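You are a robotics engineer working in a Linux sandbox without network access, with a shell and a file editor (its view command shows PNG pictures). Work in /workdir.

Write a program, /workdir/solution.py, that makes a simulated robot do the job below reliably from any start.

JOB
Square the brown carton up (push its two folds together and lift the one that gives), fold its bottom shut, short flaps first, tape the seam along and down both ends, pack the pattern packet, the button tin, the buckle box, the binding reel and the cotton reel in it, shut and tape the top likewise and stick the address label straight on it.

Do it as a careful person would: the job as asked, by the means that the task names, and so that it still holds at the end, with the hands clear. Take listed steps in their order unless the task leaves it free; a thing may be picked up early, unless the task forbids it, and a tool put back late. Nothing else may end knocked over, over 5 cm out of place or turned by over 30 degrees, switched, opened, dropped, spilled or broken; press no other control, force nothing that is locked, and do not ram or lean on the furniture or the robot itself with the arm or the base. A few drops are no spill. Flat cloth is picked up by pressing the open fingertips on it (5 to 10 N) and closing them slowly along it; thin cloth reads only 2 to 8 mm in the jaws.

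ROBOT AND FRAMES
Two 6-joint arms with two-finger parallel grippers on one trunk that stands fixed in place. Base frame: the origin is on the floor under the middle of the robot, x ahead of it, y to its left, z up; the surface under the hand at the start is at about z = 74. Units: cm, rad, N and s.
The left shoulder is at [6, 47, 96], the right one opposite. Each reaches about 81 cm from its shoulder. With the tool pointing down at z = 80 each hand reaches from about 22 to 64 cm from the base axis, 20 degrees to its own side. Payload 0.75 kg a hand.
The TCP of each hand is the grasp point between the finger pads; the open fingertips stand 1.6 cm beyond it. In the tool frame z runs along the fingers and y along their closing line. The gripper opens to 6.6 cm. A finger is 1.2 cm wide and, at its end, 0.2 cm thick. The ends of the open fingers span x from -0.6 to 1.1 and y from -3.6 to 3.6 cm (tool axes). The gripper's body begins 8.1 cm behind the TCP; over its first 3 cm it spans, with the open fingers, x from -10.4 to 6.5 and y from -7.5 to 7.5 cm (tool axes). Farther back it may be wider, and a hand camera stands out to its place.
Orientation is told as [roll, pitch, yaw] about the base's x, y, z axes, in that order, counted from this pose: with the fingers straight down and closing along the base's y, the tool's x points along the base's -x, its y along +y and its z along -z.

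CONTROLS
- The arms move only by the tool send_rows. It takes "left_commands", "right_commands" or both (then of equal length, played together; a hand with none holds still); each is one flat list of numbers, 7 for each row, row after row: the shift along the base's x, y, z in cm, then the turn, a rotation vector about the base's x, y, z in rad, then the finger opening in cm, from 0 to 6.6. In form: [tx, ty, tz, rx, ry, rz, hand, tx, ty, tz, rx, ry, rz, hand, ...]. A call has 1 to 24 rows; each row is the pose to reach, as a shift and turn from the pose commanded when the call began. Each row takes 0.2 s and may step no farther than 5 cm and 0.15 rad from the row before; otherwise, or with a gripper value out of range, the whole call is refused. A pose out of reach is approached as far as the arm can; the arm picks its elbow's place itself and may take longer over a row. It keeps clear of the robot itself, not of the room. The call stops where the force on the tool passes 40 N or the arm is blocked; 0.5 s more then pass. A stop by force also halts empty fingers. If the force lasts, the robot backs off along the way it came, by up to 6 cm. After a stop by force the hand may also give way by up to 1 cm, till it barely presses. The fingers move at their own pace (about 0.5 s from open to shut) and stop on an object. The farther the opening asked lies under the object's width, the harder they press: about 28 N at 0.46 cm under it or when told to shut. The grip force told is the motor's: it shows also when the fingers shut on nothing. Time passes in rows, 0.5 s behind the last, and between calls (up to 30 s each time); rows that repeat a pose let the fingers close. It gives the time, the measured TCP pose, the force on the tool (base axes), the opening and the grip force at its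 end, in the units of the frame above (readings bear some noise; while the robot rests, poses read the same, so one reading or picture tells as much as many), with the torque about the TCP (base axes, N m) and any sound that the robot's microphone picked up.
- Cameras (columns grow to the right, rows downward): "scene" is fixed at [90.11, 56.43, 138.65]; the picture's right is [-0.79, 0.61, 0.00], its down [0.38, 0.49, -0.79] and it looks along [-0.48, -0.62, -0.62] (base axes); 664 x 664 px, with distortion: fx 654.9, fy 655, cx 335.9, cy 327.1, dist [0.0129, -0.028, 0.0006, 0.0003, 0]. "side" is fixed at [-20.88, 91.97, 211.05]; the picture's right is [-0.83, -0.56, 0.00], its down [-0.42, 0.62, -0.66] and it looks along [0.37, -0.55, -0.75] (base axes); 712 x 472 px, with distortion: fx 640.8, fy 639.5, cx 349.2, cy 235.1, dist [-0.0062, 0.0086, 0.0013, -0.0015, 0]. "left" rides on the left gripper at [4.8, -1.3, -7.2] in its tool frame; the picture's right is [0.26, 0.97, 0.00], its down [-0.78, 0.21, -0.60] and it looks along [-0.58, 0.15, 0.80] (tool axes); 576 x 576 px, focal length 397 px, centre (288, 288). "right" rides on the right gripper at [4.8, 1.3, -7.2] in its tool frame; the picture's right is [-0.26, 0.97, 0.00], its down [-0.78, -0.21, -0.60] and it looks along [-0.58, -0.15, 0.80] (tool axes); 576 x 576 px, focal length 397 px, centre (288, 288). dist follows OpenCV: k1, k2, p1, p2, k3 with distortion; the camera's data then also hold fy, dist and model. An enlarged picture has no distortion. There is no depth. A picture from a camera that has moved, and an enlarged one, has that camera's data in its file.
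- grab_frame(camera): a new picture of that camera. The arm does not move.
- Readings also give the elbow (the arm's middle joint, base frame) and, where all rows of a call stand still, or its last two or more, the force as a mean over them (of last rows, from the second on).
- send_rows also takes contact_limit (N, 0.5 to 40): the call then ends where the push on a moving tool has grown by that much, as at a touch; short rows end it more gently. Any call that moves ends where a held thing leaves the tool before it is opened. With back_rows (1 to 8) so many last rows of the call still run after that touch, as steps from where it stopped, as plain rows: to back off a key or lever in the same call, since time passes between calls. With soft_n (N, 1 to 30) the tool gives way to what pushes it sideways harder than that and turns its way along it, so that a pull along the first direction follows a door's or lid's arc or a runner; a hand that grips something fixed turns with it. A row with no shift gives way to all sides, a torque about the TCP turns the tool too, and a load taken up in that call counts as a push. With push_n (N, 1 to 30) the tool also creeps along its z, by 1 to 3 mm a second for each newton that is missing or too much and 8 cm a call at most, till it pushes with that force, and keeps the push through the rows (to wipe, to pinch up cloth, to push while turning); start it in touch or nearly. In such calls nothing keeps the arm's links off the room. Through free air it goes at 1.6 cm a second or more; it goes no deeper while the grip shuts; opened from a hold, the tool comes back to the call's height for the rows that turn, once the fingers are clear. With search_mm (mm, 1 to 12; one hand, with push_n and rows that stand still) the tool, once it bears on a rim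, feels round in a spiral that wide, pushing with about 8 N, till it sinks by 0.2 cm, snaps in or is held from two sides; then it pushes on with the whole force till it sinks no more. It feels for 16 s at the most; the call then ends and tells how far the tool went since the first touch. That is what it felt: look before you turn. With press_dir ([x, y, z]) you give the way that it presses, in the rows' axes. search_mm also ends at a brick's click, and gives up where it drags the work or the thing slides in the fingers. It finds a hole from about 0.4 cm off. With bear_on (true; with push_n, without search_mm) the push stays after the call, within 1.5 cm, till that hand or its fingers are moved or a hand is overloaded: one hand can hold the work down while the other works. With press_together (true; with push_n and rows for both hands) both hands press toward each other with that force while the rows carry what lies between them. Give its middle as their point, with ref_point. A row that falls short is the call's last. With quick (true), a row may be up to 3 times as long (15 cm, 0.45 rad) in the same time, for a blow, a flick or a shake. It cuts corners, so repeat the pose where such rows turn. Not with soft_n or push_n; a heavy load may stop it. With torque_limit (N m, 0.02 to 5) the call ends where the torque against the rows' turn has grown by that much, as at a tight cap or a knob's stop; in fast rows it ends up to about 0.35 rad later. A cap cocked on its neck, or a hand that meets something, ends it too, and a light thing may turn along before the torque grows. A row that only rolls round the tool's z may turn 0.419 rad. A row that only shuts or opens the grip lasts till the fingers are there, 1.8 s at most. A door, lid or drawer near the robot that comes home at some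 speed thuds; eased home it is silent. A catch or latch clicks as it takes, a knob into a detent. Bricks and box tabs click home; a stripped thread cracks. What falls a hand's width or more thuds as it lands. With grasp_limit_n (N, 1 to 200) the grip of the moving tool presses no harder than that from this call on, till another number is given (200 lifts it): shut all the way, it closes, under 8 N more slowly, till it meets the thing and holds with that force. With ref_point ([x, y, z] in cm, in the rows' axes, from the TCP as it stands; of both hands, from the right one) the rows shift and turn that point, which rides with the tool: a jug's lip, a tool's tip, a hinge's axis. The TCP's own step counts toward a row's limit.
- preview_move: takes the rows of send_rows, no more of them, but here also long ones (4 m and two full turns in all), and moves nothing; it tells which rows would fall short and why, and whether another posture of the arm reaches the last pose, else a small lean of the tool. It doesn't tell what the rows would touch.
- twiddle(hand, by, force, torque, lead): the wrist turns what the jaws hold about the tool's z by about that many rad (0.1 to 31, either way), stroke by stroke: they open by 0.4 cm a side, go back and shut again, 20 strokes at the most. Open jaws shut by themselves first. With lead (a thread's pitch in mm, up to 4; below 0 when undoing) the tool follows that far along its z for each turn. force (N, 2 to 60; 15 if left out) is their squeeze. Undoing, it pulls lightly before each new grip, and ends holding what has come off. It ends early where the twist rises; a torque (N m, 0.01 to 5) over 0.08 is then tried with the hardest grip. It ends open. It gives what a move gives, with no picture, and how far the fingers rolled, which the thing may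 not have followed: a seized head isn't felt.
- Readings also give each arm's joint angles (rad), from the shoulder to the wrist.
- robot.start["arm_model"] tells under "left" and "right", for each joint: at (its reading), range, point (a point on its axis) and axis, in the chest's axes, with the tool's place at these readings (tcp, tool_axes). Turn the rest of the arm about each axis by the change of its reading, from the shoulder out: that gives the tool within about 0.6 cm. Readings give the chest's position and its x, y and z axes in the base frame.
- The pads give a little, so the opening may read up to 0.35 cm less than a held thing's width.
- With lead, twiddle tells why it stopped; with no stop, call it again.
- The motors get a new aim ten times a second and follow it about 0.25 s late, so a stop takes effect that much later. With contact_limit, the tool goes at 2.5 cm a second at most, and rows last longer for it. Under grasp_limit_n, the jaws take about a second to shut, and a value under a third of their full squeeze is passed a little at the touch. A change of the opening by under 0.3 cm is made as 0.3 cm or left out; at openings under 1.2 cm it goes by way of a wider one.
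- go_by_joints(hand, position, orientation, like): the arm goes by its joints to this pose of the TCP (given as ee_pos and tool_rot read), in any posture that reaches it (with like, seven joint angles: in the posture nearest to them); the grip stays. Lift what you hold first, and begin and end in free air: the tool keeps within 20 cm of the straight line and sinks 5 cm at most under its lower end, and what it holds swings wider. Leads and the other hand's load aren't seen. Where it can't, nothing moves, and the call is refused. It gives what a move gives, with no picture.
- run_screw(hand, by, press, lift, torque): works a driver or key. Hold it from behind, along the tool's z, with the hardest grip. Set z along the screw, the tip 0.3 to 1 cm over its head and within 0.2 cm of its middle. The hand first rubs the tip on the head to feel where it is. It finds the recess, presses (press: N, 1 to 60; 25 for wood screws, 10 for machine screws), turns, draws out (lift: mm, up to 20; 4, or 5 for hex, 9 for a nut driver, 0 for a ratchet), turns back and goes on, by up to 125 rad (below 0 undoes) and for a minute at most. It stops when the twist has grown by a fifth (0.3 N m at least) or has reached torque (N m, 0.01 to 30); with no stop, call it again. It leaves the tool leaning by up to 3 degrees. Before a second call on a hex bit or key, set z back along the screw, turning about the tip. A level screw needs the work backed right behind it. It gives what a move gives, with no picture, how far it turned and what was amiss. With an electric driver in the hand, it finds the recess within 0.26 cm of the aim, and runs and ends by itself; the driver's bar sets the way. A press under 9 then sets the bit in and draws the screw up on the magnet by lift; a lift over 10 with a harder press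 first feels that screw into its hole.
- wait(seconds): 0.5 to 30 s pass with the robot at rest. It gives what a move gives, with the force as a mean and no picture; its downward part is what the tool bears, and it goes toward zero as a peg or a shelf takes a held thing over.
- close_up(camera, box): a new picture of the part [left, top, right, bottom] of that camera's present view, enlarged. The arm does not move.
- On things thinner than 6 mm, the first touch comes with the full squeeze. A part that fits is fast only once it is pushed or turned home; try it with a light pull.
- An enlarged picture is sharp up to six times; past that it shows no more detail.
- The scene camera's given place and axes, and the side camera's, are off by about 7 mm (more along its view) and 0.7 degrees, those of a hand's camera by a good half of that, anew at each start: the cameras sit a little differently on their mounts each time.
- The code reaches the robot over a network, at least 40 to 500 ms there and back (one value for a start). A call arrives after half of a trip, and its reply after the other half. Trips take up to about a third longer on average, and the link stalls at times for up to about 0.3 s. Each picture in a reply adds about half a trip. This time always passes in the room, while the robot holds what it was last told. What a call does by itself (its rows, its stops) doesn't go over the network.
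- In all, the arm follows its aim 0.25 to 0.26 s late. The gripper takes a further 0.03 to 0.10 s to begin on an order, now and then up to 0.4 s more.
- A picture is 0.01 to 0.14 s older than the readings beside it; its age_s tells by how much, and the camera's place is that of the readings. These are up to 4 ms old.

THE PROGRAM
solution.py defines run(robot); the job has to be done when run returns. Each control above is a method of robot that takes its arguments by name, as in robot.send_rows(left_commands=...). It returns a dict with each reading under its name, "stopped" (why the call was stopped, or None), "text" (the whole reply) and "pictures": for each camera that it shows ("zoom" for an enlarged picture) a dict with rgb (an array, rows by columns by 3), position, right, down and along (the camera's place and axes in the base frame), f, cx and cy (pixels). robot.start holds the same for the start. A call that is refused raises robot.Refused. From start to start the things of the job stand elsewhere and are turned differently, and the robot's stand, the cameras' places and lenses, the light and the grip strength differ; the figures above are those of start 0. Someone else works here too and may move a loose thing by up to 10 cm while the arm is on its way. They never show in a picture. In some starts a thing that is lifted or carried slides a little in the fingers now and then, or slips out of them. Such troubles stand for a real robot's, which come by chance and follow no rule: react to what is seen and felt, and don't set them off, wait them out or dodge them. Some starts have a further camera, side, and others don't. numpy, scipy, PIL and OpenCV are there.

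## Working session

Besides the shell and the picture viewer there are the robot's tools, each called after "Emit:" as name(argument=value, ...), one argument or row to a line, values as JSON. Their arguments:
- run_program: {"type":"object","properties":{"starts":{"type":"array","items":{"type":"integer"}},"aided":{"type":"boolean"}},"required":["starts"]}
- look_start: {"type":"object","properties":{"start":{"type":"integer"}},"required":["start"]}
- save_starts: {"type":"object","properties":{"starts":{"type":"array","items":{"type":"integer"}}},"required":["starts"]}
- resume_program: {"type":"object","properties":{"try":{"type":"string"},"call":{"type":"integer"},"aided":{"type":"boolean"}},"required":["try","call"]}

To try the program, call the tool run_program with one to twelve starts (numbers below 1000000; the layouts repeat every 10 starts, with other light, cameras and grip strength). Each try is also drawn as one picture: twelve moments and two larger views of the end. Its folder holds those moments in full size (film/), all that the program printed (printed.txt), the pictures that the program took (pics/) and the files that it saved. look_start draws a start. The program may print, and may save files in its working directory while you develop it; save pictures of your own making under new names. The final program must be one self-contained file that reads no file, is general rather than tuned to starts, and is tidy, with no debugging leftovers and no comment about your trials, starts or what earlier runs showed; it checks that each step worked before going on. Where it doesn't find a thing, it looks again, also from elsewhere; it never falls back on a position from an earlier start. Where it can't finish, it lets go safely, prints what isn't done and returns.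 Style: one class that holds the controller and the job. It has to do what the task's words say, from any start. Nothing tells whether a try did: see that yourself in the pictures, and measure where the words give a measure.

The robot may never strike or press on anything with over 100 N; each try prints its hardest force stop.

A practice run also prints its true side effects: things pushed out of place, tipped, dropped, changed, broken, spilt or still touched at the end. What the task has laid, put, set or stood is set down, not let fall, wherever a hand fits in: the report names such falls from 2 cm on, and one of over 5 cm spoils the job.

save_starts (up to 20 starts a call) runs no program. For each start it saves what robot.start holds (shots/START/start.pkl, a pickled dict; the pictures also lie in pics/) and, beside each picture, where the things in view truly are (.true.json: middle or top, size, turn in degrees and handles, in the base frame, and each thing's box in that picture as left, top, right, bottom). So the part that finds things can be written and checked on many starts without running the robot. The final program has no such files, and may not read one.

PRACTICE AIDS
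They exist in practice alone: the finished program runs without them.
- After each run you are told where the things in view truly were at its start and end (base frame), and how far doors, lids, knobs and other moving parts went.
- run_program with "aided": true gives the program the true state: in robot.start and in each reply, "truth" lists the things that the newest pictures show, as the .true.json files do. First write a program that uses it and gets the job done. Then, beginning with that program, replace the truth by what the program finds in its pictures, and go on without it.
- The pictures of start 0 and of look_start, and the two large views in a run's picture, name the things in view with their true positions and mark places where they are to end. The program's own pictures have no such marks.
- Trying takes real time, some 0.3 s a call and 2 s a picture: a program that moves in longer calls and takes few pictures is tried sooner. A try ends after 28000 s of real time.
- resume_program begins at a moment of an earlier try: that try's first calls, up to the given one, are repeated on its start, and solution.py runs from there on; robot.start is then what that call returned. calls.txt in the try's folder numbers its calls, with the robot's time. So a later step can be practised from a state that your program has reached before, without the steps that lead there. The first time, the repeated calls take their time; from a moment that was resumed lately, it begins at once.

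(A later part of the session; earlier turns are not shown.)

```bash
cd /workdir; cat src/00_head.py src/09_class.py src/10_motion.py
```

```text
"""Square a flat carton, tape its bottom, pack it, tape its top and label it, with two arms."""
import re
from collections import namedtuple
from types import SimpleNamespace

import cv2
import numpy as np
from scipy.optimize import least_squares
from scipy.spatial.transform import Rotation

HANDS = ("left", "right")
UP = np.array([0.0, 0.0, 1.0])
TABLE, CLUTTER = 74.0, 8.5

# Arm: shoulder places, link lengths (cm), joint ranges (rad) and joint stiffness (N m / rad).
SHOULDER = {"left": np.array([6.0, 47.0, 96.0]), "right": np.array([6.0, -47.0, 96.0])}
MIRROR = {"left": -1.0, "right": 1.0}
UPPER_ARM, FOREARM, HAND, ELBOW_OFFSET = 30.594, 30.0, 19.97, np.arctan2(6, 30)
JOINT_RANGE = np.array([[-3.054, 3.054], [-1.815, 1.2217], [0.035, 3.1067],
                        [-3.054, 3.054], [-1.8326, 2.199], [-3.054, 3.054]])
STIFFNESS = np.array([76.0, 150.0, 230.0, 65.0, 100.0, 15.0])
# Droop of each joint (mrad) for a cm of lever of elbow, wrist, hand and hand camera, and its friction (mrad, share of droop).
WEIGHT = np.array([[0, 0, 0, 0], [0.172, 0.349, 0.37, -0.09], [0, 0.283, 0, 0],
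                   [0, 0, 0.97, -0.04], [0, 0, 0.72, -0.19], [0, 0, 0, 0.48]])
FRICTION = np.array([[4.8, 2.1, 2.0, 3.2, 2.6, 6.3], [0, 0.53, 0.88, 0.07, 0.11, 0]])
TIP, MIDDLE, EDGE, OPEN, SPREAD = 1.6, 0.39, 0.49, 6.6, 5.0
# A finger's faces near its end: where they lie in the tool's x and, from the opening, in its y, and how they slope.
FINGER_X, FINGER_Y = [(-0.1, -0.4), (0.88, 0.19)], [(0, 0.12), (0.15, 0.47)]
# How far the six joints (degrees), a hand camera's place (cm) and its axes (degrees) may be from what is read.
ARM_SPREAD = [1.3, 0.7, 0.7, 3, 1.5, 3, 0.35, 0.35, 0.35, 0.4, 0.4, 0.4]

# Points that outline a hand, in tool axes from the TCP.
OUTLINE = np.array([(x, side * y, z) for side in (-1, 1) for x, y, z in [
    (0, 3.6, 1.6), (0, 0.5, 1.6), (1.8, 4.5, -3), (-1.8, 4.5, -3), (2.8, 7.5, -8.1), (-2.8, 7.5, -8.1), (2.8, 7.5, -12),
    (-2.8, 7.5, -12), (6.5, 2.3, -6.5), (6.5, 2.3, -9), (-7, 2.2, -9), (-10.4, 2.2, -10), (-10.4, 2.2, -14),
    (3.5, 3.5, -16), (-3.5, 3.5, -16), (3.5, 3.5, -23), (-3.5, 3.5, -23)]])

# Carton, between its creases.
LONG, WIDE, HIGH, FLAP, CARD, SLOT = 22.0, 15.0, 10.1, 7.5, 0.35, 0.7
# How far the long flaps stay bent outward while the carton is packed.
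SPLAY = 18

# Tape gun, in its own axes: x from handle to roller, z along the roller.
ROLLER, ROLLER_RADIUS, HANDLE = np.array([14.25, -5.0, 0.0]), 1.15, np.array([-5.2, -1.7, 0.0])
ROLL, ROLL_RADIUS = np.array([3.7, 0.6, 0.0]), 5.35
GUN_OUTLINE = np.array([(x, y, z) for z in (-2.9, 2.9) for x, y in [(15.4, -6.2), (15.4, -2.5), (8, 5), (3.7, 6.3), (-2, 3), (-15.3, -1.7)]])

# The goods: their size, the colour and width of what is looked for, where they are gripped (from their middle), their place
# in the carton (along it and above its floor) and the lean of the hand that puts them there.
Good = namedtuple("Good", "size colour mark grip place level lean")
GOODS = {"pattern packet": Good((13.0, 5.6, 2.0), "pale", None, -1.2, 2.2, 0.0, 6),
         "button tin": Good((5.4, 5.4, 2.4), "yellow", 4.3, 0.0, -1.3, 2.0, 10),
         "buckle box": Good((5.6, 4.0, 2.2), "blue", None, 0.0, 4.9, 2.0, -5),
         "binding reel": Good((5.2, 5.2, 2.2), "green", 4.1, 0.0, -0.7, 4.4, 10),
         "cotton reel": Good((3.6, 3.6, 5.0), "white", 3.6, 0.0, -7.2, 0.0, 30)}
BOARD = TABLE + 0.9
LABEL, FEEDER = (11.4, 7.6, 0.02), TABLE + 8.4


def vec(*values):
    return np.array(values, float)


def unit(v):
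    return np.asarray(v, float) / np.linalg.norm(v)


def sind(a):
    return np.sin(np.radians(a))


def cosd(a):
    return np.cos(np.radians(a))


def heading(a):
    """The level unit vector at an azimuth in degrees."""
    return vec(cosd(a), sind(a), 0)


def azimuth(v):
    return np.degrees(np.arctan2(v[1], v[0]))


def rotation(rotvec):
    return Rotation.from_rotvec(rotvec).as_matrix()


def turn(axis, degrees):
    return rotation(unit(axis) * np.radians(degrees))


def rotvec(R):
    return Rotation.from_matrix(R).as_rotvec()


def tool_axes(z, y):
    """Tool axes with the fingers along z and their closing line as near to y as it gets."""
    z = unit(z)
    y = unit(y - z * (y @ z))
    return np.column_stack([np.cross(y, z), y, z])


def about_y(a):
    c, s = np.cos(a), np.sin(a)
    return np.array([[c, 0, s], [0, 1, 0], [-s, 0, c]])


def about_z(a):
    c, s = np.cos(a), np.sin(a)
    return np.array([[c, -s, 0], [s, c, 0], [0, 0, 1]])


def forward(hand, q):
    """The TCP's place and axes at the six joint angles q."""
    m = MIRROR[hand]
    waist = about_z(m * q[0])
    fore = waist @ about_y(q[1] + q[2])
    R = fore @ about_z(m * q[3]) @ about_y(q[4]) @ about_z(m * q[5])
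    upper = waist @ about_y(q[1] + ELBOW_OFFSET)
    return SHOULDER[hand] + upper[:, 2] * UPPER_ARM + fore[:, 2] * FOREARM + R[:, 2] * HAND, R


def stretch(hand, p, R):
    """How far the wrist is from the shoulder with the tool at this pose."""
    return np.linalg.norm(p - R[:, 2] * HAND - SHOULDER[hand])


def postures(hand, p, R):
    """The two sets of joint angles that reach a pose, or come nearest to it."""
    m = MIRROR[hand]
    w = p - R[:, 2] * HAND - SHOULDER[hand]
    waist = np.arctan2(w[1], w[0])
    bend = np.arccos(np.clip((w @ w - UPPER_ARM ** 2 - FOREARM ** 2) / (2 * UPPER_ARM * FOREARM), -1, 0.95))
    lift = np.arctan2(np.hypot(w[0], w[1]), w[2]) - np.arctan2(FOREARM * np.sin(bend), UPPER_ARM + FOREARM * np.cos(bend))
    M = (about_z(waist) @ about_y(lift + bend)).T @ R
    roll, pitch, spin = np.arctan2(M[1, 2], M[0, 2]), np.arccos(np.clip(M[2, 2], -1, 1)), np.arctan2(M[2, 1], -M[2, 0])
    arm = [m * waist, lift - ELBOW_OFFSET, bend + ELBOW_OFFSET]
    return (vec(*arm, m * roll, pitch, m * spin),
            vec(*arm, m * (roll - np.copysign(np.pi, roll)), -pitch, m * (spin - np.copysign(np.pi, spin))))


def room(q):
    """The least distance of a joint from the end of its range."""
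    return min((q - JOINT_RANGE[:, 0]).min(), (JOINT_RANGE[:, 1] - q).min())


def nearest_posture(hand, p, R, near):
    return min(postures(hand, p, R), key=lambda q: np.abs(q - near).sum())


def yielding(hand, q):
    """The joints' droop under the arm's own weight, and their give for a force and a torque (N, N cm) at the TCP, in rad."""
    def marks(q):
        p, R = forward(hand, q)
        spin = R @ axes.T
        return vec(*p, spin[2, 1], spin[0, 2], spin[1, 0],
                   UPPER_ARM * np.cos(q[1] + ELBOW_OFFSET), p[2] - R[2, 2] * HAND, R[2, 2] * 10, R[2, 0] * 10)

    axes = forward(hand, q)[1]
    slopes = (np.array([marks(q + 1e-5 * e) for e in np.eye(6)]) - marks(q)) / 1e-5
    return -(slopes[:, 6:] * WEIGHT).sum(axis=1) / 1000, slopes[:, :6] / STIFFNESS[:, None] / 100


def wrench(force, lever=np.zeros(3)):
    """A force that acts at `lever` from the TCP, with its torque."""
    return vec(*force, *np.cross(lever, force))


def at_tip(point, R, edge=0.0, side=0.0):
    """The TCP pose that puts the fingertips' middle at a point, or a spot beside it along the tool's x and y."""
    return point - R @ vec(MIDDLE + edge, side, TIP), R


class Trouble(Exception):
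    """A step did not work and could not be mended."""


class Packer:
    """The controller and the job."""

    def __init__(self, robot):
        self.robot = robot
        self.reply = robot.start
        self.sent, self.aim, self.planned, self.push, self.load = {}, {}, {}, {}, {}
        self.slip, self.offset = ({h: np.zeros(6) for h in HANDS} for _ in range(2))
        for h in HANDS:
            self.adopt(h, anew=True)
        self.gap, self.lost = {h: OPEN for h in HANDS}, set()
        self.blocks = {"stand": (vec(0, 0, 0), heading(0), 18, 70, 84), "far side": (vec(82, 0, 0), heading(0), 18, 35, 101)}
        self.white, self.mount, self.lens = {}, {}, {}
        for camera, picture in robot.start["pictures"].items():
            view = self.seen(camera, picture)
            self.mount[camera] = np.zeros(6)
            self.lens[camera] = SimpleNamespace(origin=view.origin, axes=view.axes, f=view.f, centre=view.centre, size=view.light.shape[::-1])
        self.fixed = [camera for camera in self.lens if camera not in HANDS]
        self.free = self.rim = self.along = self.shear = self.flaps = self.grasp = self.gun = None

    # ---------------------------------------------------------------- moving the arms

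    def joints(self, hand):
        """The true joint angles: those that are read, and their offsets."""
        return np.delete(vec(*self.reply[hand + "_joint angles"]), 2) + self.offset[hand]

    def pose(self, hand):
        return forward(hand, self.joints(hand))

    def tips(self, hand, edge=0.0, side=0.0):
        p, R = self.pose(hand)
        return p + R @ vec(MIDDLE + edge, side, TIP)

    def adopt(self, hand, anew=False):
        """Take the measured pose as the aim, so that the next move starts free of strain."""
        q = self.planned[hand] = self.joints(hand)
        self.aim[hand], self.push[hand] = forward(hand, q), np.zeros(6)
        if anew:
            self.sent[hand] = forward(hand, q - self.offset[hand] - 0.87 * yielding(hand, q)[0])

    def order(self, hand, q, force):
        """The pose to ask for so that the soft joints come to rest at q and exert the force."""
        droop, give = yielding(hand, q)
        lead = give @ force - droop
        self.slip[hand] = np.clip(self.slip[hand] + (q - self.planned[hand]) / 0.002, -1, 1)
        self.planned[hand] = q
        lead += 0.9 * self.slip[hand] * (FRICTION[0] / 1000 + FRICTION[1] * np.abs(lead))
        return forward(hand, np.clip(q + lead - self.offset[hand], JOINT_RANGE[:, 0] + 0.01, JOINT_RANGE[:, 1] - 0.01))

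    @staticmethod
    def between(starts, ends, step, angle):
        """Poses on straight lines from each hand's start to its end, as many as the longest way needs."""
        swings = {h: rotvec(ends[h][1] @ starts[h][1].T) for h in ends}
        count = int(np.ceil(max(1, *(max(np.linalg.norm(ends[h][0] - starts[h][0]) / step, np.linalg.norm(swings[h]) / angle)
                                     for h in ends))))
        return [(f, {h: (starts[h][0] + (ends[h][0] - starts[h][0]) * f, rotation(swings[h] * f) @ starts[h][1]) for h in ends})
                for f in np.arange(1, count + 1) / count]

    def send(self, rows, **options):
        """Play rows of (place, axes, opening) for each hand; False if the robot stopped on the way."""
        for first in range(0, len(rows), 24):
            part = rows[first:first + 24]
            commands = {h + "_commands": [float(x) for p, R, gap in (row[h] for row in part)
                                          for x in (*(p - self.sent[h][0]), *rotvec(R @ self.sent[h][1].T), gap)] for h in part[0]}
            self.reply = self.robot.send_rows(**commands, **options)
            short = [int(re.search(r"\d+", why).group()) for name, why in self.reply.items() if "out of reach" in name]
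            for h, (p, R, gap) in part[min(short, default=0) - 1].items():
                self.sent[h], self.gap[h] = (p, R), gap
                if short or self.reply["stopped"]:
                    self.adopt(h, anew=bool(self.reply["stopped"]))
                    self.lost.add(h)
            if short or self.reply["stopped"]:
                return False
        return True

    def drive(self, plans, step=4.0, **options):
        """Pass through waypoints of (joint angles, opening, force) in straight lines."""
        rows, last = [], dict(self.sent)
        for points in zip(*plans.values()):
            points = dict(zip(plans, points))
            goals = {h: forward(h, points[h][0]) for h in plans}
            begin = dict(self.planned)
            for f, poses in self.between(self.aim, goals, step, 0.135):
                orders = {h: self.order(h, nearest_posture(h, *poses[h], begin[h] + (q - begin[h]) * f),
                                        self.push[h] + (force - self.push[h]) * f) for h, (q, gap, force) in points.items()}
                rows += [{h: (*row[h], points[h][1]) for h in plans} for _, row in self.between(last, orders, 4.95, 0.148)]
                last = orders
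            for h in plans:
                self.aim[h], self.push[h] = goals[h], points[h][2]
        return self.send(rows, **options)

    def waypoint(self, hand, near, p=None, R=None, gap=None, force=None):
        p = self.aim[hand][0] if p is None else p
        R = self.aim[hand][1] if R is None else R
        return (nearest_posture(hand, p, R, near), self.gap[hand] if gap is None else gap,
                np.zeros(6) if force is None else np.pad(force, (0, 6 - len(force))))

    def follow(self, step=4.0, options=None, **paths):
        """Move one or both hands in straight lines through lists of (place, axes[, opening[, force]])."""
        plans = {}
        for h, path in paths.items():
            plans[h], near = [], self.planned[h]
            for goal in path:
                plans[h].append(self.waypoint(h, near, *goal))
                near = plans[h][-1][0]
        return self.drive(plans, step, **(options or {}))

    def move(self, step=4.0, options=None, **goals):
        return self.follow(step, options, **{h: [goal] for h, goal in goals.items()})

    def shifted(self, hand, by, gap=None):
        return self.aim[hand][0] + by, self.aim[hand][1], gap

    def headroom(self, hand, p, R, margin=2.0, floor=TABLE + CLUTTER):
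        """How far a hand at this pose has to rise to be clear of the table and of what stands on it."""
        points = p + np.vstack([OUTLINE, *self.load.get(hand, ())]) @ R.T
        need = floor + margin - points[:, 2].min()
        for centre, way, half_length, half_width, top in self.blocks.values():
            d = points - centre
            over = (np.abs(d @ way) < half_length + margin) & (np.abs(d @ np.cross(UP, way)) < half_width + margin)
            if over.any():
                need = max(need, top + margin - points[over, 2].min())
        return max(need, 0.0)

    def swing(self, rising=True, **goals):
        """Go to poses along straight lines of the joints, rising over what is in the way."""
        for h, goal in goals.items():
            if self.planned[h][4] < 0:
                self.rewind(h, *goal[:2])
            elif h in self.lost:
                self.rewind(h, *self.pose(h))
        plans, parts = {}, np.linspace(0, 1, 41)
        for h, (p, R, *rest) in goals.items():
            q0, q1 = self.planned[h], postures(h, p, R)[0]
            line = [q0 + (q1 - q0) * f for f in parts]
            poses = [forward(h, q) for q in line]
            need = np.array([self.headroom(h, *pose) for pose in poses]) * rising
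            rise = np.maximum((need - 25 * np.abs(parts[:, None] - parts)).max(axis=1), 0)
            path = [q0] + [nearest_posture(h, pose[0] + UP * dz, pose[1], q) for q, pose, dz in zip(line, poses, rise)] + [q1]
            poses = [forward(h, q) for q in path]
            rows = [max(np.linalg.norm(b[0] - a[0]) / 4.2, np.linalg.norm(rotvec(b[1] @ a[1].T)) / 0.128, 1e-6)
                    for a, b in zip(poses, poses[1:])]
            plans[h] = (np.array(path), np.cumsum([0] + rows), rest[0] if rest and rest[0] is not None else self.gap[h])
        count = int(np.ceil(max(rows[-1] for _, rows, _ in plans.values())))
        return self.drive({h: [(vec(*(np.interp(f * rows[-1], rows, joint) for joint in path.T)), gap, np.zeros(6))
                               for f in np.arange(1, count + 1) / count] for h, (path, rows, gap) in plans.items()}, 4.9)

    def rewind(self, hand, p, R, posture=0):
        """Go through free air to a pose, with the wrist bent down (posture 0) or up (1)."""
        q = postures(hand, p, R)[posture]
        q = q - self.offset[hand] - yielding(hand, q)[0]
        p, R = forward(hand, q)
        angles = Rotation.from_matrix(R @ np.diag([-1.0, 1.0, -1.0])).as_euler("xyz")
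        self.reply = self.robot.go_by_joints(hand=hand, position=p.tolist(), orientation=angles.tolist(), like=np.insert(q, 2, 0).tolist())
        self.adopt(hand)
        self.sent[hand] = (p, R)
        self.lost.discard(hand)

    def settle(self, *hands, within=0.25):
        """Correct what the free hands are still off their aims."""
        off = {h: self.aim[h][0] - self.pose(h)[0] for h in hands}
        late = [h for h in hands if np.linalg.norm(off[h]) > within]
        for h in late:
            self.sent[h] = (self.sent[h][0] - off[h] * np.interp(np.linalg.norm(off[h]), [0.4, 1.2], [0.7, 1]), self.sent[h][1])
        if late:
            self.drive({h: [(self.planned[h], self.gap[h], self.push[h])] for h in late})

    def grip(self, hand, gap, **options):
        return self.drive({hand: [(self.planned[hand], gap, self.push[hand])]}, **options)

    def land(self, **goals):
        """Lower the fingertips to rest lightly on the table at these poses."""
        self.move(0.8, **{h: (p - UP * 0.45, R) for h, (p, R) in goals.items()})
        for h in goals:
            self.adopt(h)

    def bear(self, hand, force):
        """Press down on what lies under the fingertips, and go on doing so until the hand is moved."""
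        self.send([{hand: (*self.sent[hand], self.gap[hand])}] * 6, push_n=force, press_dir=[0, 0, -1], bear_on=True)
```

```bash
cd /workdir; cat src/05_sight.py
```

```text
# -------------------------------------------------------------------- shapes, and fitting them to pictures

CUBE = np.array([(x, y, z) for x in (-0.5, 0.5) for y in (-0.5, 0.5) for z in (-0.5, 0.5)])
# The places of the table, for maps of it from above.
STEP = 0.5
GRID = np.stack(np.meshgrid(np.arange(10, 85, STEP), np.arange(-80, 80, STEP), indexing="ij"), axis=-1)


def block(centre, axes, size):
    return centre + CUBE * size @ np.transpose(axes)


def disc(centre, axes, diameter, height):
    ring = [(cosd(a) * diameter / 2, sind(a) * diameter / 2, z * height) for a in range(0, 360, 15) for z in (-0.5, 0.5)]
    return centre + np.array(ring) @ np.transpose(axes)


def carton_plates(centre, along, top, shear=90.0, upper=(0, 0, 0, 0), lower=(0, 0, 0, 0)):
    """The walls and flaps of the carton. Flaps are told by how far they are folded in: front, left, back, right."""
    across = np.cross(top, along)
    slant = across * sind(shear) - along * cosd(shear)
    plates = []
    for i, (way, length, out) in enumerate([(along, LONG, -slant * WIDE), (slant, WIDE, along * LONG),
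                                            (-along, LONG, slant * WIDE), (-slant, WIDE, -along * LONG)]):
        normal, middle = np.cross(way, top), centre + out / 2
        plates.append(block(middle + normal * CARD / 2, np.transpose([way, top, normal]), (length, HIGH, CARD)))
        for end, angle in ((top, upper[i]), (-top, lower[i])):
            flap, face = end * cosd(angle) - normal * sind(angle), normal * cosd(angle) + end * sind(angle)
            hinge = middle + end * (HIGH / 2 - CARD * (i % 2))
            plates.append(block(hinge + flap * FLAP / 2 + face * CARD / 2, np.transpose([way, flap, face]), (length - SLOT, FLAP, CARD)))
    return plates


def project(view, points):
    local = (np.asarray(points) - view.origin) @ view.axes
    return local[..., :2] / np.maximum(local[..., 2:], 1.0) * view.f + view.centre


def onto(view, pixels, height):
    """Where the rays through pixels meet a level plane."""
    rays = np.insert((np.asarray(pixels, float) - view.centre) / view.f, 2, 1, axis=-1) @ view.axes.T
    return view.origin + rays * (height - view.origin[2]) / rays[..., 2:]


def moved(view, change):
    """The view from a camera that is shifted by change[:3] and turned by change[3:] degrees."""
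    return SimpleNamespace(**{**vars(view), "origin": view.origin + change[:3], "axes": rotation(np.radians(change[3:])) @ view.axes})


def outside(view, solids, pixels):
    """How far pixels lie outside the outline of convex solids, in cm at the solids."""
    distance = np.full(len(pixels), np.inf)
    for solid in solids:
        flat = project(view, solid)
        hull = flat[cv2.convexHull(flat.astype(np.float32), returnPoints=False)[:, 0]]
        sides = np.roll(hull, -1, axis=0) - hull
        normals = sides[:, ::-1] * (1, -1) / (np.hypot(*sides.T)[:, None] + 1e-9)
        distance = np.minimum(distance, (normals @ pixels.T - (normals * hull).sum(axis=1)[:, None]).max(axis=0))
    return distance * np.linalg.norm(np.mean([s[0] for s in solids], axis=0) - view.origin) / view.f


def grown(mask, pixels):
    """A mask widened, or below zero narrowed, by so many pixels."""
    size = 2 * abs(int(pixels)) + 1
    return (cv2.dilate if pixels > 0 else cv2.erode)(mask.astype(np.uint8), np.ones((size, size), np.uint8)) > 0


def cleaned(mask, pixels=1):
    return grown(grown(mask, -pixels), pixels)


def covered(view, solids):
    """The pixels that solids cover."""
    mask = np.zeros(view.light.shape, np.uint8)
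    for solid in solids:
        if ((solid - view.origin) @ view.axes[:, 2]).min() > 1:
            cv2.fillConvexPoly(mask, cv2.convexHull(np.clip(project(view, solid), -1e4, 1e4).round().astype(np.int32)), 1)
    return mask > 0


def evidence(view, thing, backdrop, solids, margin, count=250):
    """Sample pixels of a thing, of the backdrop and of the border between them, within a margin of solids."""
    def away(mask):
        return np.minimum(cv2.distanceTransform((~mask).astype(np.uint8), cv2.DIST_L2, 3), 1e4)

    def sample(mask):
        pixels = np.argwhere(mask & (beyond < reach))[:, ::-1] + 0.5
        return pixels[np.random.default_rng(0).permutation(len(pixels))[:count]]

    model, reach = covered(view, solids), margin * view.f / np.linalg.norm(solids[0][0] - view.origin)
    inward, outward, beyond = away(thing), away(backdrop), away(model) - away(~model)
    facing = np.sum(np.multiply(np.gradient(inward - outward), np.gradient(beyond)), axis=0) > 0
    return sample(facing & (inward + outward < 4.5) & (np.abs(inward - outward) < 1.1)), sample(thing), sample(backdrop & (beyond > -reach))


def misfit(view, solids, samples):
    border, thing, backdrop = np.split(outside(view, solids, np.vstack(samples)), np.cumsum([len(s) for s in samples[:2]]))
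    return np.concatenate([border, np.maximum(thing, 0), np.minimum(backdrop, 0)])


def fit(misses, guess, spread, scales=(1.5, 0.5, 0.15), start=None):
    """The values near a guess that make the misses least, with ever less regard for large misses."""
    guess, spread = vec(*guess), vec(*spread)

    def residuals(x, scale):
        miss = misses(guess + x * spread) / scale
        return np.concatenate([miss / np.sqrt(1 + miss ** 2) / 2, x])

    def slopes(x, scale):
        return (np.array([residuals(x + 1e-4 * e, scale) for e in np.eye(len(x))]) - residuals(x, scale)).T / 1e-4

    x = np.zeros(len(guess)) if start is None else (start - guess) / spread
    for scale in scales:
        x = least_squares(residuals, x, slopes, args=(scale,), method="lm", ftol=1e-3, xtol=1e-3, max_nfev=25).x
    return guess + x * spread


def match(views, masks, shape, guesses, spread, margins):
    """Fit a shape to the outlines in views, from each guess and looking ever farther round it, until it fits.

    Gives its values, the share of pixels that speak against them and the length of outline that bears them out."""
    def gather(x, margin, count=250):
        return [evidence(view, *mask, shape(*x), margin, count) for view, mask in zip(views, shown)]

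    def misses(x):
        solids = shape(*x)
        return np.concatenate([misfit(view, solids, sample) for view, sample in zip(views, samples)])

    shown, fits, fine = [masks(view) for view in views], [], min(margins) / 2
    for margin in margins:
        for guess in guesses:
            samples = gather(guess, margin)
            x = fit(misses, guess, spread, (margin / 2, margin / 5))
            samples = gather(x, fine)
            x = fit(misses, guess, spread, (fine / 3, 0.12), x)
            samples, solids = gather(x, fine), shape(*x)
            length = sum((np.abs(outside(view, solids, border)) < 0.3).sum() * np.linalg.norm(solids[0][0] - view.origin) / view.f / 2
                         for view, (border, _, _) in zip(views, gather(x, 0.5, 3000)))
            fits.append((x, np.mean(np.abs(np.append(misses(x), 1)) > 0.4), length))
        best = max(fits, key=lambda result: result[2] * (1 - result[1]) ** 3)
        if best[1] < 0.04:
            break
    return best


def overhead(view, image, height):
    """A map of a picture's values on a level plane; NaN where the picture doesn't reach."""
    points = np.insert(GRID, 2, height, axis=2)
    pixels = project(view, points).astype(np.float32) - 0.5
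    pixels[(points - view.origin) @ view.axes[:, 2] < 1] = -9
    return cv2.remap(image.astype(np.float32), pixels[..., 0], pixels[..., 1], cv2.INTER_LINEAR, borderValue=np.nan)


def search(views, sought, around, reach):
    """The x, y and yaw at which a shape best covers a thing and is surrounded by backdrop, and how well it does so."""
    _, masks, shape, height, yaws = sought
    maps = [np.nan_to_num(overhead(view, thing * 1.0 - backdrop, height)) for view in views for thing, backdrop in [masks(view)]]
    score, best = np.clip(np.sum(maps, axis=0), -1, 1), (-np.inf, None, 0)
    for yaw in yaws:
        stamp = np.zeros((141 * 5, 141 * 5), np.uint8)
        for solid in shape(0, 0, yaw):
            cv2.fillConvexPoly(stamp, cv2.convexHull((solid[:, 1::-1] / STEP * 5 + 352).round().astype(np.int32)), 1)
        inner, ring = (cv2.filter2D(score, -1, k[2::5, 2::5] / np.float32(k[2::5, 2::5].sum()), borderType=cv2.BORDER_CONSTANT)
                       for k in (grown(stamp, -3), grown(stamp, 14) & ~grown(stamp, 4)))
        merit = np.where(np.linalg.norm(GRID - around[:2], axis=2) < reach, inner + np.minimum(inner, -ring), -2)
        at = np.unravel_index(np.argmax(merit), score.shape)
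        if merit[at] > best[0]:
            best = (merit[at], vec(*GRID[at], yaw), min(inner[at], -ring[at]))
    return best[1:]


def tones(rgb, white=None):
    """Brightness, redness and yellowness of each pixel, against the white of the table."""
    colour = cv2.GaussianBlur(rgb.astype(np.float32), (0, 0), 0.8) + 2
    light, tint = colour.mean(axis=2), np.log(colour[..., :2] / colour[..., 1:])
    if white is None:
        plain = (np.abs(tint).sum(axis=2) < 0.4) & (colour.max(axis=2) < 245)
        white = np.median(tint[plain & (light >= np.percentile(light[plain], 75))], axis=0)
    return light / np.percentile(light, 97), tint[..., 0] - white[0], tint[..., 1] - white[1], white


def card_masks(view):
    """The pixels that show card, and those that show table, wall or floor."""
    light, red, yellow = view.light, view.red, view.yellow
    wooden = cv2.GaussianBlur(np.nan_to_num(1.22 * red - yellow), (0, 0), 3)
    card = (red > 0.12) & (yellow > 0.21) & (yellow < 0.6) & (light > 0.12) & (wooden < 0)
    bare = (red + yellow < 0.24) & (light > 0.45)
    floor = (red > 0.08) & (red < 0.3) & (light > 0.25) & (wooden > 0.012)
    return cleaned(card, 2), cleaned(bare) | cleaned(floor, 4)


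def gun_masks(view):
    """The pixels of the tape gun's red handle and orange roll, and those that are surely something else."""
    warmth = view.red + view.yellow / 2
    return cleaned((warmth > 0.55) & (view.light > 0.1)), cleaned(warmth < 0.42)


def colour_masks(colour):
    """Masks for a printed thing of some colour; pale things stand out from the dark boards only."""
    def masks(view):
        light, red, yellow = view.light, view.red, view.yellow
        white = (light > 0.62) & (np.abs(red) < 0.09) & (yellow < 0.2) | (light > 0.42) & (np.abs(red - 0.03) < 0.06) & (np.abs(yellow - 0.09) < 0.07)
        thing = {"yellow": (yellow > 0.45) & (red < 0.33) & (light > 0.25), "green": (red < -0.11) & (yellow > 0.03) & (light > 0.35),
                 "blue": (red < -0.14) & (yellow < -0.12) & (red + yellow < -0.32), "white": white, "pale": white | (red > 0.3)}[colour]
        letter = np.ceil(0.25 * view.f / (view.origin[2] - TABLE))
        thing = cleaned(grown(grown(cleaned(thing), letter), -letter), letter / 2)
        dark = (light < 0.4) | (light < 0.62) & (red + yellow < -0.04)
        return thing, ~thing & (cleaned(dark, 2) if colour in ("white", "pale") else np.isfinite(light))
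    return masks


def good_shape(good):
    """What is looked for of one of the goods: a disc on its top, or the whole block."""
    def shape(x, y, yaw, support=BOARD):
        if good.mark:
            return [disc(vec(x, y, support + good.size[2]), np.eye(3), good.mark, 0.02)]
        return [block(vec(x, y, support + good.size[2] / 2), turn(UP, yaw), good.size)]
    return shape


def label_shape(x, y, yaw, height=FEEDER):
    return [block(vec(x, y, height), turn(UP, yaw), LABEL)]


def gun_solids(centre, axes):
    return [disc(centre + axes @ ROLL, axes, 2 * ROLL_RADIUS, 5.0), block(centre + axes @ vec(-8.8, -1.6, 0), axes, (12.9, 2.3, 3.2))]


def resting_gun(x, y, yaw, height=TABLE + 3.8):
    return gun_solids(vec(x, y, height), turn(UP, yaw))


def lying(x, y, yaw, shear=2.0):
    """The carton on its front wall, whose middle is at x, y; `yaw` points along that wall to the left."""
    along = heading(yaw)
    centre = vec(x, y, TABLE + CARD) + (UP * sind(shear) - along * cosd(shear)) * WIDE / 2
    return carton_plates(centre, along, np.cross(along, UP), shear)


def standing(height):
    """The shape of the carton whose rim is at a height; flaps on the table stand straight or, under a low rim, are shut."""
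    def shape(x, y, yaw, shear, *flaps):
        return carton_plates(vec(x, y, height - HIGH / 2), heading(yaw), UP, shear, flaps, [90 * (height < TABLE + HIGH + 2)] * 4)
    return shape


def fingers(gap, length=2.5):
    """The ends of the two fingers, in tool axes."""
    return [np.array([(x + back * slope, side * (gap / 2 + y + back * flare), TIP - back)
                      for back in (0, length) for x, slope in FINGER_X for y, flare in FINGER_Y]) for side in (-1, 1)]


def carried(view, p, R):
    """A view given in tool axes, with the tool at a pose."""
    return SimpleNamespace(**{**vars(view), "origin": p + R @ view.origin, "axes": R @ view.axes})


def arm_errors(series, carton):
    """Joint offsets and camera mounts of both arms, and the flat carton's place, from each hand's views of it."""
    def placed(hand, view, errors):
        return carried(moved(view, errors[6:]), *forward(hand, view.joints + np.radians(errors[:6])))

    def misses(x):
        plates, parts = lying(*x[:3]), []
        for hand, errors in zip(HANDS, x[3:].reshape(2, -1)):
            parts += [misfit(placed(hand, view, errors), plates, view.samples) for view in series[hand]]
            parts.append(3 * misfit(moved(series[hand][0], errors[6:]), fingers(OPEN), tips[hand]))
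        return np.concatenate(parts)

    tips = {}
    for hand, views in series.items():
        light = np.max([view.light for view in views], axis=0)
        border, _, backdrop = evidence(views[0], cleaned(light < 0.38), cleaned(light > 0.48), fingers(OPEN, 0.7), 0.9, 150)
        tips[hand] = (border, border[:0], backdrop)
    x = vec(*carton, *np.zeros(24))
    for margin, scales in ((5, (3, 1.2, 0.5)), (1, (0.25, 0.1))):
        for hand, errors in zip(HANDS, x[3:].reshape(2, -1)):
            for view in series[hand]:
                view.samples = evidence(placed(hand, view, errors), *card_masks(view), lying(*x[:3]), margin, 150)
        x = fit(misses, vec(*carton, *np.zeros(24)), [3, 3, 3] + ARM_SPREAD * 2, scales, x)
    return x[:3], dict(zip(HANDS, x[3:].reshape(2, -1))), np.mean(np.abs(misses(x)) > 0.3)


def camera_error(views, solids):
    """How a fixed camera is shifted and turned, from its views of card in a known place, and the share of pixels against that."""
    def misses(change):
        return np.concatenate([misfit(moved(view, change), solids, sample) for view, sample in zip(views, samples)])

    change = np.zeros(6)
    for margin, scales in ((5, (2, 0.8)), (1, (0.3, 0.1))):
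        samples = [evidence(moved(view, change), *card_masks(view), solids, margin) for view in views]
        change = fit(misses, np.zeros(6), [0.7, 0.7, 0.7, 0.6, 0.6, 0.6], scales, change)
    return change, np.mean(np.abs(np.append(misses(change), 1)) > 0.3) + (len(samples[0][0]) < 100)


# What is looked for on the table: its name, masks and shape, the height of its upper face and the ways it may be turned.
Sought = namedtuple("Sought", "name masks shape height yaws")
FLAT_CARTON = Sought("flat carton", card_masks, lying, TABLE + 0.7, range(50, 131, 4))
TAPE_GUN = Sought("tape gun", gun_masks, resting_gun, TABLE + 5.5, range(-40, 61, 5))
ADDRESS_LABEL = Sought("address label", colour_masks("white"), label_shape, FEEDER, range(-40, 41, 10))
```

```bash
cd /workdir; cat src/20_look.py src/30_square.py
```

```text
    # ---------------------------------------------------------------- looking

    def seen(self, camera, picture):
        """A picture as a view from its camera's given place; a hand camera's is told in tool axes."""
        rgb, f, centre = picture["rgb"], picture["f"], vec(picture["cx"], picture["cy"])
        if "dist" in picture:
            lens = [np.array([[f, 0, centre[0]], [0, fy, centre[1]], [0, 0, 1]]) for fy in (picture["fy"], f)]
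            rgb = cv2.undistort(rgb, lens[0], vec(*picture["dist"]), None, lens[1])
        light, red, yellow, self.white[camera] = tones(rgb, self.white.get(camera))
        axes = Rotation.from_matrix(np.transpose([picture["right"], picture["down"], picture["along"]])).as_matrix()
        view = SimpleNamespace(origin=vec(*picture["position"]), axes=axes, f=f, centre=centre, light=light, red=red, yellow=yellow)
        if camera in HANDS:
            view.joints = self.joints(camera) - self.offset[camera]
            if camera in self.lens:
                view.origin, view.axes = self.lens[camera].origin, self.lens[camera].axes
            else:
                R = Rotation.from_euler("xyz", self.reply[camera + "_tool_rot"]).as_matrix() @ np.diag([-1.0, 1.0, -1.0])
                view.origin, view.axes = (view.origin - self.reply[camera + "_ee_pos"]) @ R, R.T @ axes
        return view

    def snap(self, camera, target=None, reach=20):
        """A new view; a fixed camera's is enlarged to what lies within reach of a target."""
        if camera in HANDS or target is None:
            return self.seen(camera, self.robot.grab_frame(camera=camera)["pictures"][camera])
        lens = self.lens[camera]
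        half = min(reach * lens.f / np.linalg.norm(target - lens.origin), min(lens.size) / 2 - 1)
        middle = np.clip(project(lens, target), half, vec(*lens.size) - half)
        box = [int(x) for x in (*(middle - half), *(middle + half))]
        return self.seen(camera, self.robot.close_up(camera=camera, box=box)["pictures"]["zoom"])

    def view(self, camera, target=None, reach=20):
        """A new view from the camera's true place; what the hands hide is NaN."""
        view, solids = moved(self.snap(camera, target, reach), self.mount[camera]), []
        if camera in HANDS:
            view = carried(view, *self.pose(camera))
        for hand in HANDS:
            p, R = self.pose(hand)
            body = [part.reshape(-1, 3) for part in np.split(OUTLINE.reshape(2, -1, 3), [4, 8, 13], axis=1)[1:] if hand != camera]
            solids += [p + part @ R.T for part in body + fingers(self.reply[hand + "_finger_gap"], 7)]
        hidden = grown(covered(view, solids), 9 if camera in HANDS else 4)
        view.light[hidden] = view.red[hidden] = view.yellow[hidden] = np.nan
        return view

    def outlooks(self, hand, target, near=24, far=42):
        """Poses within easy reach from which a hand's camera has a target in sight above the fingers, the nearest first."""
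        lens, chance, poses = self.lens[hand], np.random.default_rng(0), []
        for _ in range(900):
            along = turn(heading(chance.uniform(0, 360)), chance.uniform(0, 42)) @ -UP
            right = unit(np.cross(heading(chance.uniform(0, 360)), along))
            R = turn(right, -chance.uniform(10, 22)) @ np.transpose([right, np.cross(along, right), along]) @ lens.axes.T
            p = target - along * chance.uniform(near, far) - R @ lens.origin
            q = postures(hand, p, R)[0]
            if stretch(hand, p, R) < 58 and room(q) > 0.25 and q[4] > 0.45 and abs(q[3]) < 1.3 and not self.headroom(hand, p, R):
                poses.append((np.abs(q - self.planned[hand]).sum(), q))
        return [q for _, q in sorted(poses, key=lambda pose: pose[0])]

    @staticmethod
    def varied(postures, count):
        """The first of some postures, and those that differ most from the ones taken before."""
        taken = postures[:1]
        while 0 < len(taken) < count:
            taken.append(max(postures, key=lambda q: min(np.linalg.norm((q - other) * (3, 3, 3, 1.5, 1.5, 0.7)) for other in taken)))
        return taken

    def park(self, *hands):
        """Take hands up and aside, out of the way and out of the fixed cameras' sight."""
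        self.swing(**{h: (vec(32, -MIRROR[h] * 52, 108), tool_axes(-UP, heading(90))) for h in hands})

    def find(self, sought, hand, around, reach=35):
        """Roughly where a thing lies and how it is turned, from the fixed cameras and, failing those, from a hand's."""
        views = [self.view(camera, around, reach) for camera in self.fixed]
        for tries, q in enumerate(self.varied(self.outlooks(hand, around, 30, 45), 5) + [None]):
            place, shown = search(views, sought, around, reach)
            self.note(f"search {sought.name} {place} {shown:.2f}")
            if shown > max(0.4 - 0.1 * tries, 0.15):
                return place
            if q is not None:
                self.swing(**{hand: forward(hand, q)})
                views.append(self.view(hand))
        raise Trouble(f"the {sought.name} is not to be seen")

    def close_in(self, sought, hand, place, approach, cameras=()):
        """Bring a hand up to a thing until its camera shows the thing just where it is expected; gives x, y, yaw and height."""
        height = sought.shape.__defaults__
        for _ in range(6):
            approach(*place[:3])
            around = vec(*place[:2], sought.height)
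            views = [self.view(camera, around) for camera in (hand, *cameras)]
            x, against, length = match(views, sought.masks, sought.shape, [[*place[:3], *height]], [3, 3, 15, 0.3], (1.2, 4, 12))
            if against > 0.25 or length < 6:
                self.park(hand)
                place = self.find(sought, hand, around, 25)
            elif np.linalg.norm((x - [*place[:3], 0]) * (1, 1, 0.1, 0)) > 2:
                place = x
            else:
                return x
        raise Trouble(f"the {sought.name} cannot be made out from close by")

    def calibrate(self):
        """From many views of the flat carton, learn the errors of both arms and of all cameras, and where the table is free."""
        for _ in range(3):
            self.park(*HANDS)
            carton = self.find(FLAT_CARTON, "left", vec(42, 0, TABLE))
            middle, series = vec(*carton[:2], TABLE) - heading(carton[2]) * WIDE / 2, {}
            before = {camera: self.snap(camera, middle, 26) for camera in self.fixed}
            for hand in HANDS:
                series[hand] = []
                for q in sorted(self.varied(self.outlooks(hand, middle, 27), 7), key=lambda q: q[5]):
                    self.swing(**{hand: (*forward(hand, q), OPEN)})
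                    series[hand].append(self.snap(hand))
                self.park(hand)
            carton, errors, against = arm_errors(series, carton)
            mounts = {camera: camera_error([before[camera], self.snap(camera, middle, 26)], lying(*carton)) for camera in self.fixed}
            self.note(f"calibrated {carton} {against:.3f} {errors['left'][:6]} {errors['right'][:6]} {vec(*(100 * m[1] for m in mounts.values()))}")
            if against < 0.06 and min(doubt for _, doubt in mounts.values()) < 0.1:
                break
        else:
            raise Trouble("the views of the flat carton do not agree")
        self.fixed = [camera for camera in self.fixed if mounts[camera][1] < 0.1]
        self.mount.update({camera: mounts[camera][0] for camera in self.fixed})
        maps = []
        for hand in HANDS:
            self.offset[hand], self.mount[hand] = np.radians(errors[hand][:6]), errors[hand][6:]
            self.adopt(hand)
            for view in series[hand]:
                view = carried(moved(view, self.mount[hand]), *forward(hand, view.joints + self.offset[hand]))
                maps.append(overhead(view, (view.light > 0.6) | card_masks(view)[0], TABLE + 0.5))
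        self.free = np.nansum(maps, axis=0) > 0.35 * np.isfinite(maps).sum(axis=0)
        self.rim, self.along = vec(*carton[:2], TABLE), heading(carton[2])

    def locate(self, shape, guesses, spread, hands=(), reach=22):
        """Fit a shape of the carton to new pictures; the hands named go and look too if those leave a doubt."""
        middle = np.mean(shape(*guesses[0]), axis=(0, 1))
        views = [self.view(camera, middle, reach) for camera in self.fixed]
        looks = [(hand, q) for hand in hands for q in self.varied(self.outlooks(hand, middle, 34, 46), 2)]
        for hand, q in looks + [(None, None)]:
            x, against, length = match(views, card_masks, shape, guesses, spread, (2.5, 6, 14))
            if against < 0.1 and length > 25:
                return x
            if hand:
                self.swing(**{hand: forward(hand, q)})
                views.append(self.view(hand))
                self.park(hand)
        raise Trouble("the carton is not as it should be")

    def sight(self, flaps=None, hands=(), slack=2.0):
        """Look where the standing carton is now; its upper flaps are about as told: far, left, near, right."""
        guess = [*self.rim[:2], azimuth(self.along), self.shear, *(self.flaps if flaps is None else flaps)]
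        x = self.locate(standing(self.rim[2]), [guess], [slack, slack, 4 * slack, 5 * slack, 10, 10, 10, 10], hands)
        self.place(vec(*x[:2], self.rim[2]), x[2], x[3], x[4:])

    def place(self, rim, yaw, shear, flaps):
        """Keep in mind where the carton stands, and keep the hands' ways clear of it."""
        self.rim, self.along, self.shear, self.flaps = rim, heading(yaw), shear, vec(*flaps)
        lean = np.maximum(-sind(self.flaps), 0).reshape(2, 2).max(axis=0) * FLAP
        self.blocks["carton"] = (rim, self.along, LONG / 2 + lean[1] + abs(cosd(shear)) * WIDE / 2, WIDE / 2 + lean[0],
                                 rim[2] + FLAP * cosd(self.flaps).max())

    # ---------------------------------------------------------------- squaring the carton

    @staticmethod
    def leaning(inward, lean, cube_inward=True):
        """Tool axes: fingers down, their tips leaning toward `inward`, closing across that direction."""
        z = inward * sind(lean) - UP * cosd(lean)
        return tool_axes(z, np.cross(inward, UP) * (1 if cube_inward else -1))

    def left_fold(self, hands=HANDS):
        """Look where the flat carton lies now, and give the middle of its left fold."""
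        x, y, yaw = self.locate(lying, [[*self.rim[:2], azimuth(self.along)]], [4, 4, 10], hands, 30)
        self.rim, self.along = vec(x, y, TABLE), heading(yaw)
        return self.rim + self.along * LONG / 2

    def free_run(self, start, way, half_width):
        """How far the table is free from a place on, in a strip."""
        steps = np.arange(1.0, 12, 0.2)
        strip = start + steps[:, None, None] * way + np.linspace(-half_width, half_width, 21)[:, None] * np.cross(way, UP)
        cells = np.clip(((strip[..., :2] - GRID[0, 0]) / STEP).round().astype(int), 0, np.subtract(self.free.shape, 1))
        return steps[np.argmax(np.append((~self.free[cells[..., 0], cells[..., 1]]).sum(axis=1)[:-1] > 2, True))]

    def make_room(self):
        """Slide the flat carton until a hand fits in beside each fold, and give the middle of the left one."""
        gun = self.gun = self.find(TAPE_GUN, "right", vec(42, -36, TABLE))
        roll = vec(*gun[:2], TABLE) + turn(UP, gun[2]) @ ROLL
        for tries in range(4, -1, -1):
            fold, left = self.left_fold(), self.along
            other = fold - left * (LONG + WIDE)
            gaps = [self.free_run(fold, left, 4), self.free_run(other, -left, 4)]
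            if abs((roll - other) @ np.cross(left, UP)) < ROLL_RADIUS + 4:
                gaps[1] = min(gaps[1], (other - roll) @ left - ROLL_RADIUS - 5)
            by = np.clip(min(4 - min(gaps), abs(gaps[0] - gaps[1]) / 2), 0, 8) * np.sign(gaps[0] - gaps[1])
            self.note(f"gaps {vec(*gaps)} by {by:.1f} gun {gun}")
            if min(gaps) > 2.8 or abs(by) < 0.6 or not tries:
                return fold
            self.drag(fold, left, by * 1.2)

    def drag(self, fold, left, by):
        """Slide the flat carton to the left, or to the right, with the fingertips of one hand on top of it."""
        hand, way = ("right", left) if by > 0 else ("left", -left)
        R = self.leaning(way, 15)
        spot = fold - left * (28 if by > 0 else 9) + UP * 1.0
        self.swing(**{hand: (*at_tip(spot + UP * 6, R, -EDGE), OPEN)})
        self.move(1.5, **{hand: at_tip(spot + UP * 0.3, R, -EDGE)})
        force = way * 3 - UP * 6
        self.follow(1.0, **{hand: [(*at_tip(spot, R, -EDGE), OPEN, -UP * 6), (*at_tip(spot + left * by, R, -EDGE), OPEN, force)]})
        self.move(**{hand: at_tip(spot + left * by + UP * 7, R, -EDGE)})

    def both(self, holds, step=4.0):
        return self.follow(step, left=[h[0] for h in holds], right=[h[1] for h in holds])

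    def square_up(self, fold, left, over=139):
        """Push the folds together and lift the right one. `fold` is the left one's middle, `left` points to it from the other."""
        def hold(angle, tilt, force, back=0.0):
            """Both hands with the carton opened by `angle` and its left corner raised by `tilt` about the edge on the table."""
            shift = -left * np.interp(angle, [40, 90], [0, drift]) - UP * np.interp(angle, [40, 90], [0, 0.6])
            a = near + shift + LONG * (left * (cosd(tilt) - 1) + UP * sind(tilt)) + left * back
            b = far + shift + WIDE * (left * (1 - cosd(angle - tilt)) + UP * (sind(angle - tilt) - sind(2))) - left * back
            along = unit(b - a) * force
            return ((*at_tip(a, self.leaning(-left, max(22, angle - tilt - 37)), EDGE), SPREAD, along - UP * 2 * (angle < 15 and force > 0)),
                    (*at_tip(b, self.leaning(left, np.interp(angle, [2, 8, 90, 150], [16, 23, 30, 40])), EDGE), SPREAD, -along))

        def apart():
            return np.linalg.norm(self.tips("left", EDGE) - self.tips("right", EDGE))

        drift = np.clip(fold[1] - 19, np.clip(4 - self.free_run(fold, left, 12), -4, 0), 11)
        stop, lifter = self.leaning(-left, 22), self.leaning(left, 16)
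        near, far = fold + left * 1.9, fold - left * (LONG + WIDE + 2.1)
        self.swing(left=(*at_tip(near + UP * 9, stop, -EDGE), SPREAD), right=(*at_tip(far + UP * 9, lifter, -EDGE), SPREAD))
        if np.linalg.norm(self.left_fold(()) - fold) > 1:
            return
        self.move(left=at_tip(near + UP * 2, stop, -EDGE), right=at_tip(far + UP * 2, lifter, -EDGE))
        self.settle(*HANDS)
        self.land(left=at_tip(near, stop, -EDGE), right=at_tip(far, lifter, -EDGE))
        table = {h: self.tips(h, -EDGE)[2] for h in HANDS}
        # The carton only gives if the fingertips' leading edges meet the folds just where their two layers join.
        for hover in ((0.05, 0.48), (0.1, 0.62), (0.0, 0.35)):
            for _ in range(2):
                self.move(**{h: self.shifted(h, UP * (table[h] + dz - self.tips(h, -EDGE)[2])) for h, dz in zip(HANDS, hover)})
            self.move(0.6, right=self.shifted("right", left * (apart() - LONG - WIDE + 1.0)))
            near, far, flat = self.tips("left", EDGE), self.tips("right", EDGE), apart()
            self.both([hold(a, 0, f) for a, f in [(2, 8), (3, 14), (5, 16), (8, 18), (11, 20), (14, 21), (17, 21), (20, 18), (23, 16), (26, 14)]], 1.5)
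            self.note(f"lifted {near[2] - table['left']:.2f} {far[2] - table['right']:.2f} {flat:.2f} {apart():.2f}")
            if apart() < flat - 0.55:
                break
            self.both([hold(14, 0, 14), hold(5, 0, 12), hold(2, 0, 6), hold(2, 0, 0), hold(2, 0, 0, 0.7)], 1.5)
        else:
            self.move(**{h: self.shifted(h, UP * 8) for h in HANDS})
            return
        self.both([hold(a, 0, np.interp(a, [17, 38], [20, 5])) for a in range(29, 42, 3)] + [hold(a, (a - 42) * 0.66, 3) for a in range(46, 96, 5)])
        self.both([hold(a, (a - 42) * 0.66, 3) for a in np.linspace(96, over, 13)])
        self.note("over", fold - left * 22 + UP * 8)
        self.both([hold(a, t, 0) for a, t in zip(np.linspace(over, 92, 12), np.linspace((over - 42) * 0.66, 22, 12))])
        p, R = self.aim["right"]
        self.both([(hold(92, t, 0)[0], (p - left * out + UP * out / 2, R)) for t, out in ((20, 2), (17, 5), (14, 8))])
        self.follow(1.0, left=[self.shifted("left", left * 3), self.shifted("left", left * 5 + UP * 3)])
        self.note("free", fold - left * 22 + UP * 8)

    def square(self):
        """Open the flat carton into a tube and stand that on its top flaps."""
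        for _ in range(4):
            self.square_up(self.make_room(), self.along)
            opened = (self.tips("left") - self.rim) @ self.along - LONG / 2 - 4
            self.park(*HANDS)
            guesses = [[*(self.rim + self.along * shift)[:2], azimuth(self.along), shear] for shift, shear in ((opened, 75), (0, 30), (0, 2))]
            x, y, yaw, shear = self.locate(lying, guesses, [4, 4, 10, 15], HANDS, 28)
            self.rim, self.along = vec(x, y, TABLE), heading(yaw)
            if shear > 12:
                break
        if shear < 50:
            raise Trouble("the carton does not stay open")
        self.stand_up(self.rim, self.along, shear, vec(39.5, 0, TABLE), 100)
        self.sight(hands=HANDS, slack=3)

    def stand_up(self, base, along, angle, place, yaw):
        """Pinch the upper bottom flap of the lying tube and raise it until the tube stands on its top flaps."""
        axis, slant = np.cross(along, UP), UP * sind(angle) - along * cosd(angle)
        centre, hinge = base + slant * WIDE / 2, base + slant * WIDE + UP * CARD * 1.5 - axis * HIGH / 2
        lever = UP * (WIDE + CARD) - axis * (HIGH + FLAP)

        def pinch(hinge, R, gap, back=0.0):
            z = R @ (axis * cosd(20) - along * sind(20))
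            return hinge - R @ axis * 5.0 - z * back, tool_axes(z, R @ UP), gap

        self.blocks["carton"] = (centre, along, 13.5, 12.6, TABLE + 15.5)
        R = turn(along, 20)
        self.swing(left=pinch(hinge - UP * 0.8, R, OPEN, 7))
        self.move(2, left=pinch(hinge - UP * 0.8, R, OPEN))
        self.follow(left=[pinch(hinge + UP * dz, R, gap) for dz, gap in ((0, 5), (1, 3), (2, 0), (3, 0))])
        self.note("pinched", centre)
        path = []
        for f in np.linspace(0, 1, 15):
            R = turn(UP, (yaw - azimuth(along)) * f) @ turn(along, 20 + 70 * f)
            spot = hinge + (place + heading(yaw - 90) * WIDE / 2 - hinge) * f
            spot[2] = TABLE + (R @ lever)[2] + np.interp(f, [0, 0.8, 1], [2.5, 2.5, 1.6])
            path.append(pinch(spot, R, 0))
        self.follow(left=path)
        self.note("up", place + UP * 14)
        self.grip("left", 5)
        self.move(left=self.shifted("left", UP * 5 + heading(yaw) * 3 - heading(yaw - 90) * 2))
        self.place(place + UP * (FLAP + HIGH + 0.1), yaw, 180 - angle + 8, [0] * 4)
        self.park("left")
```

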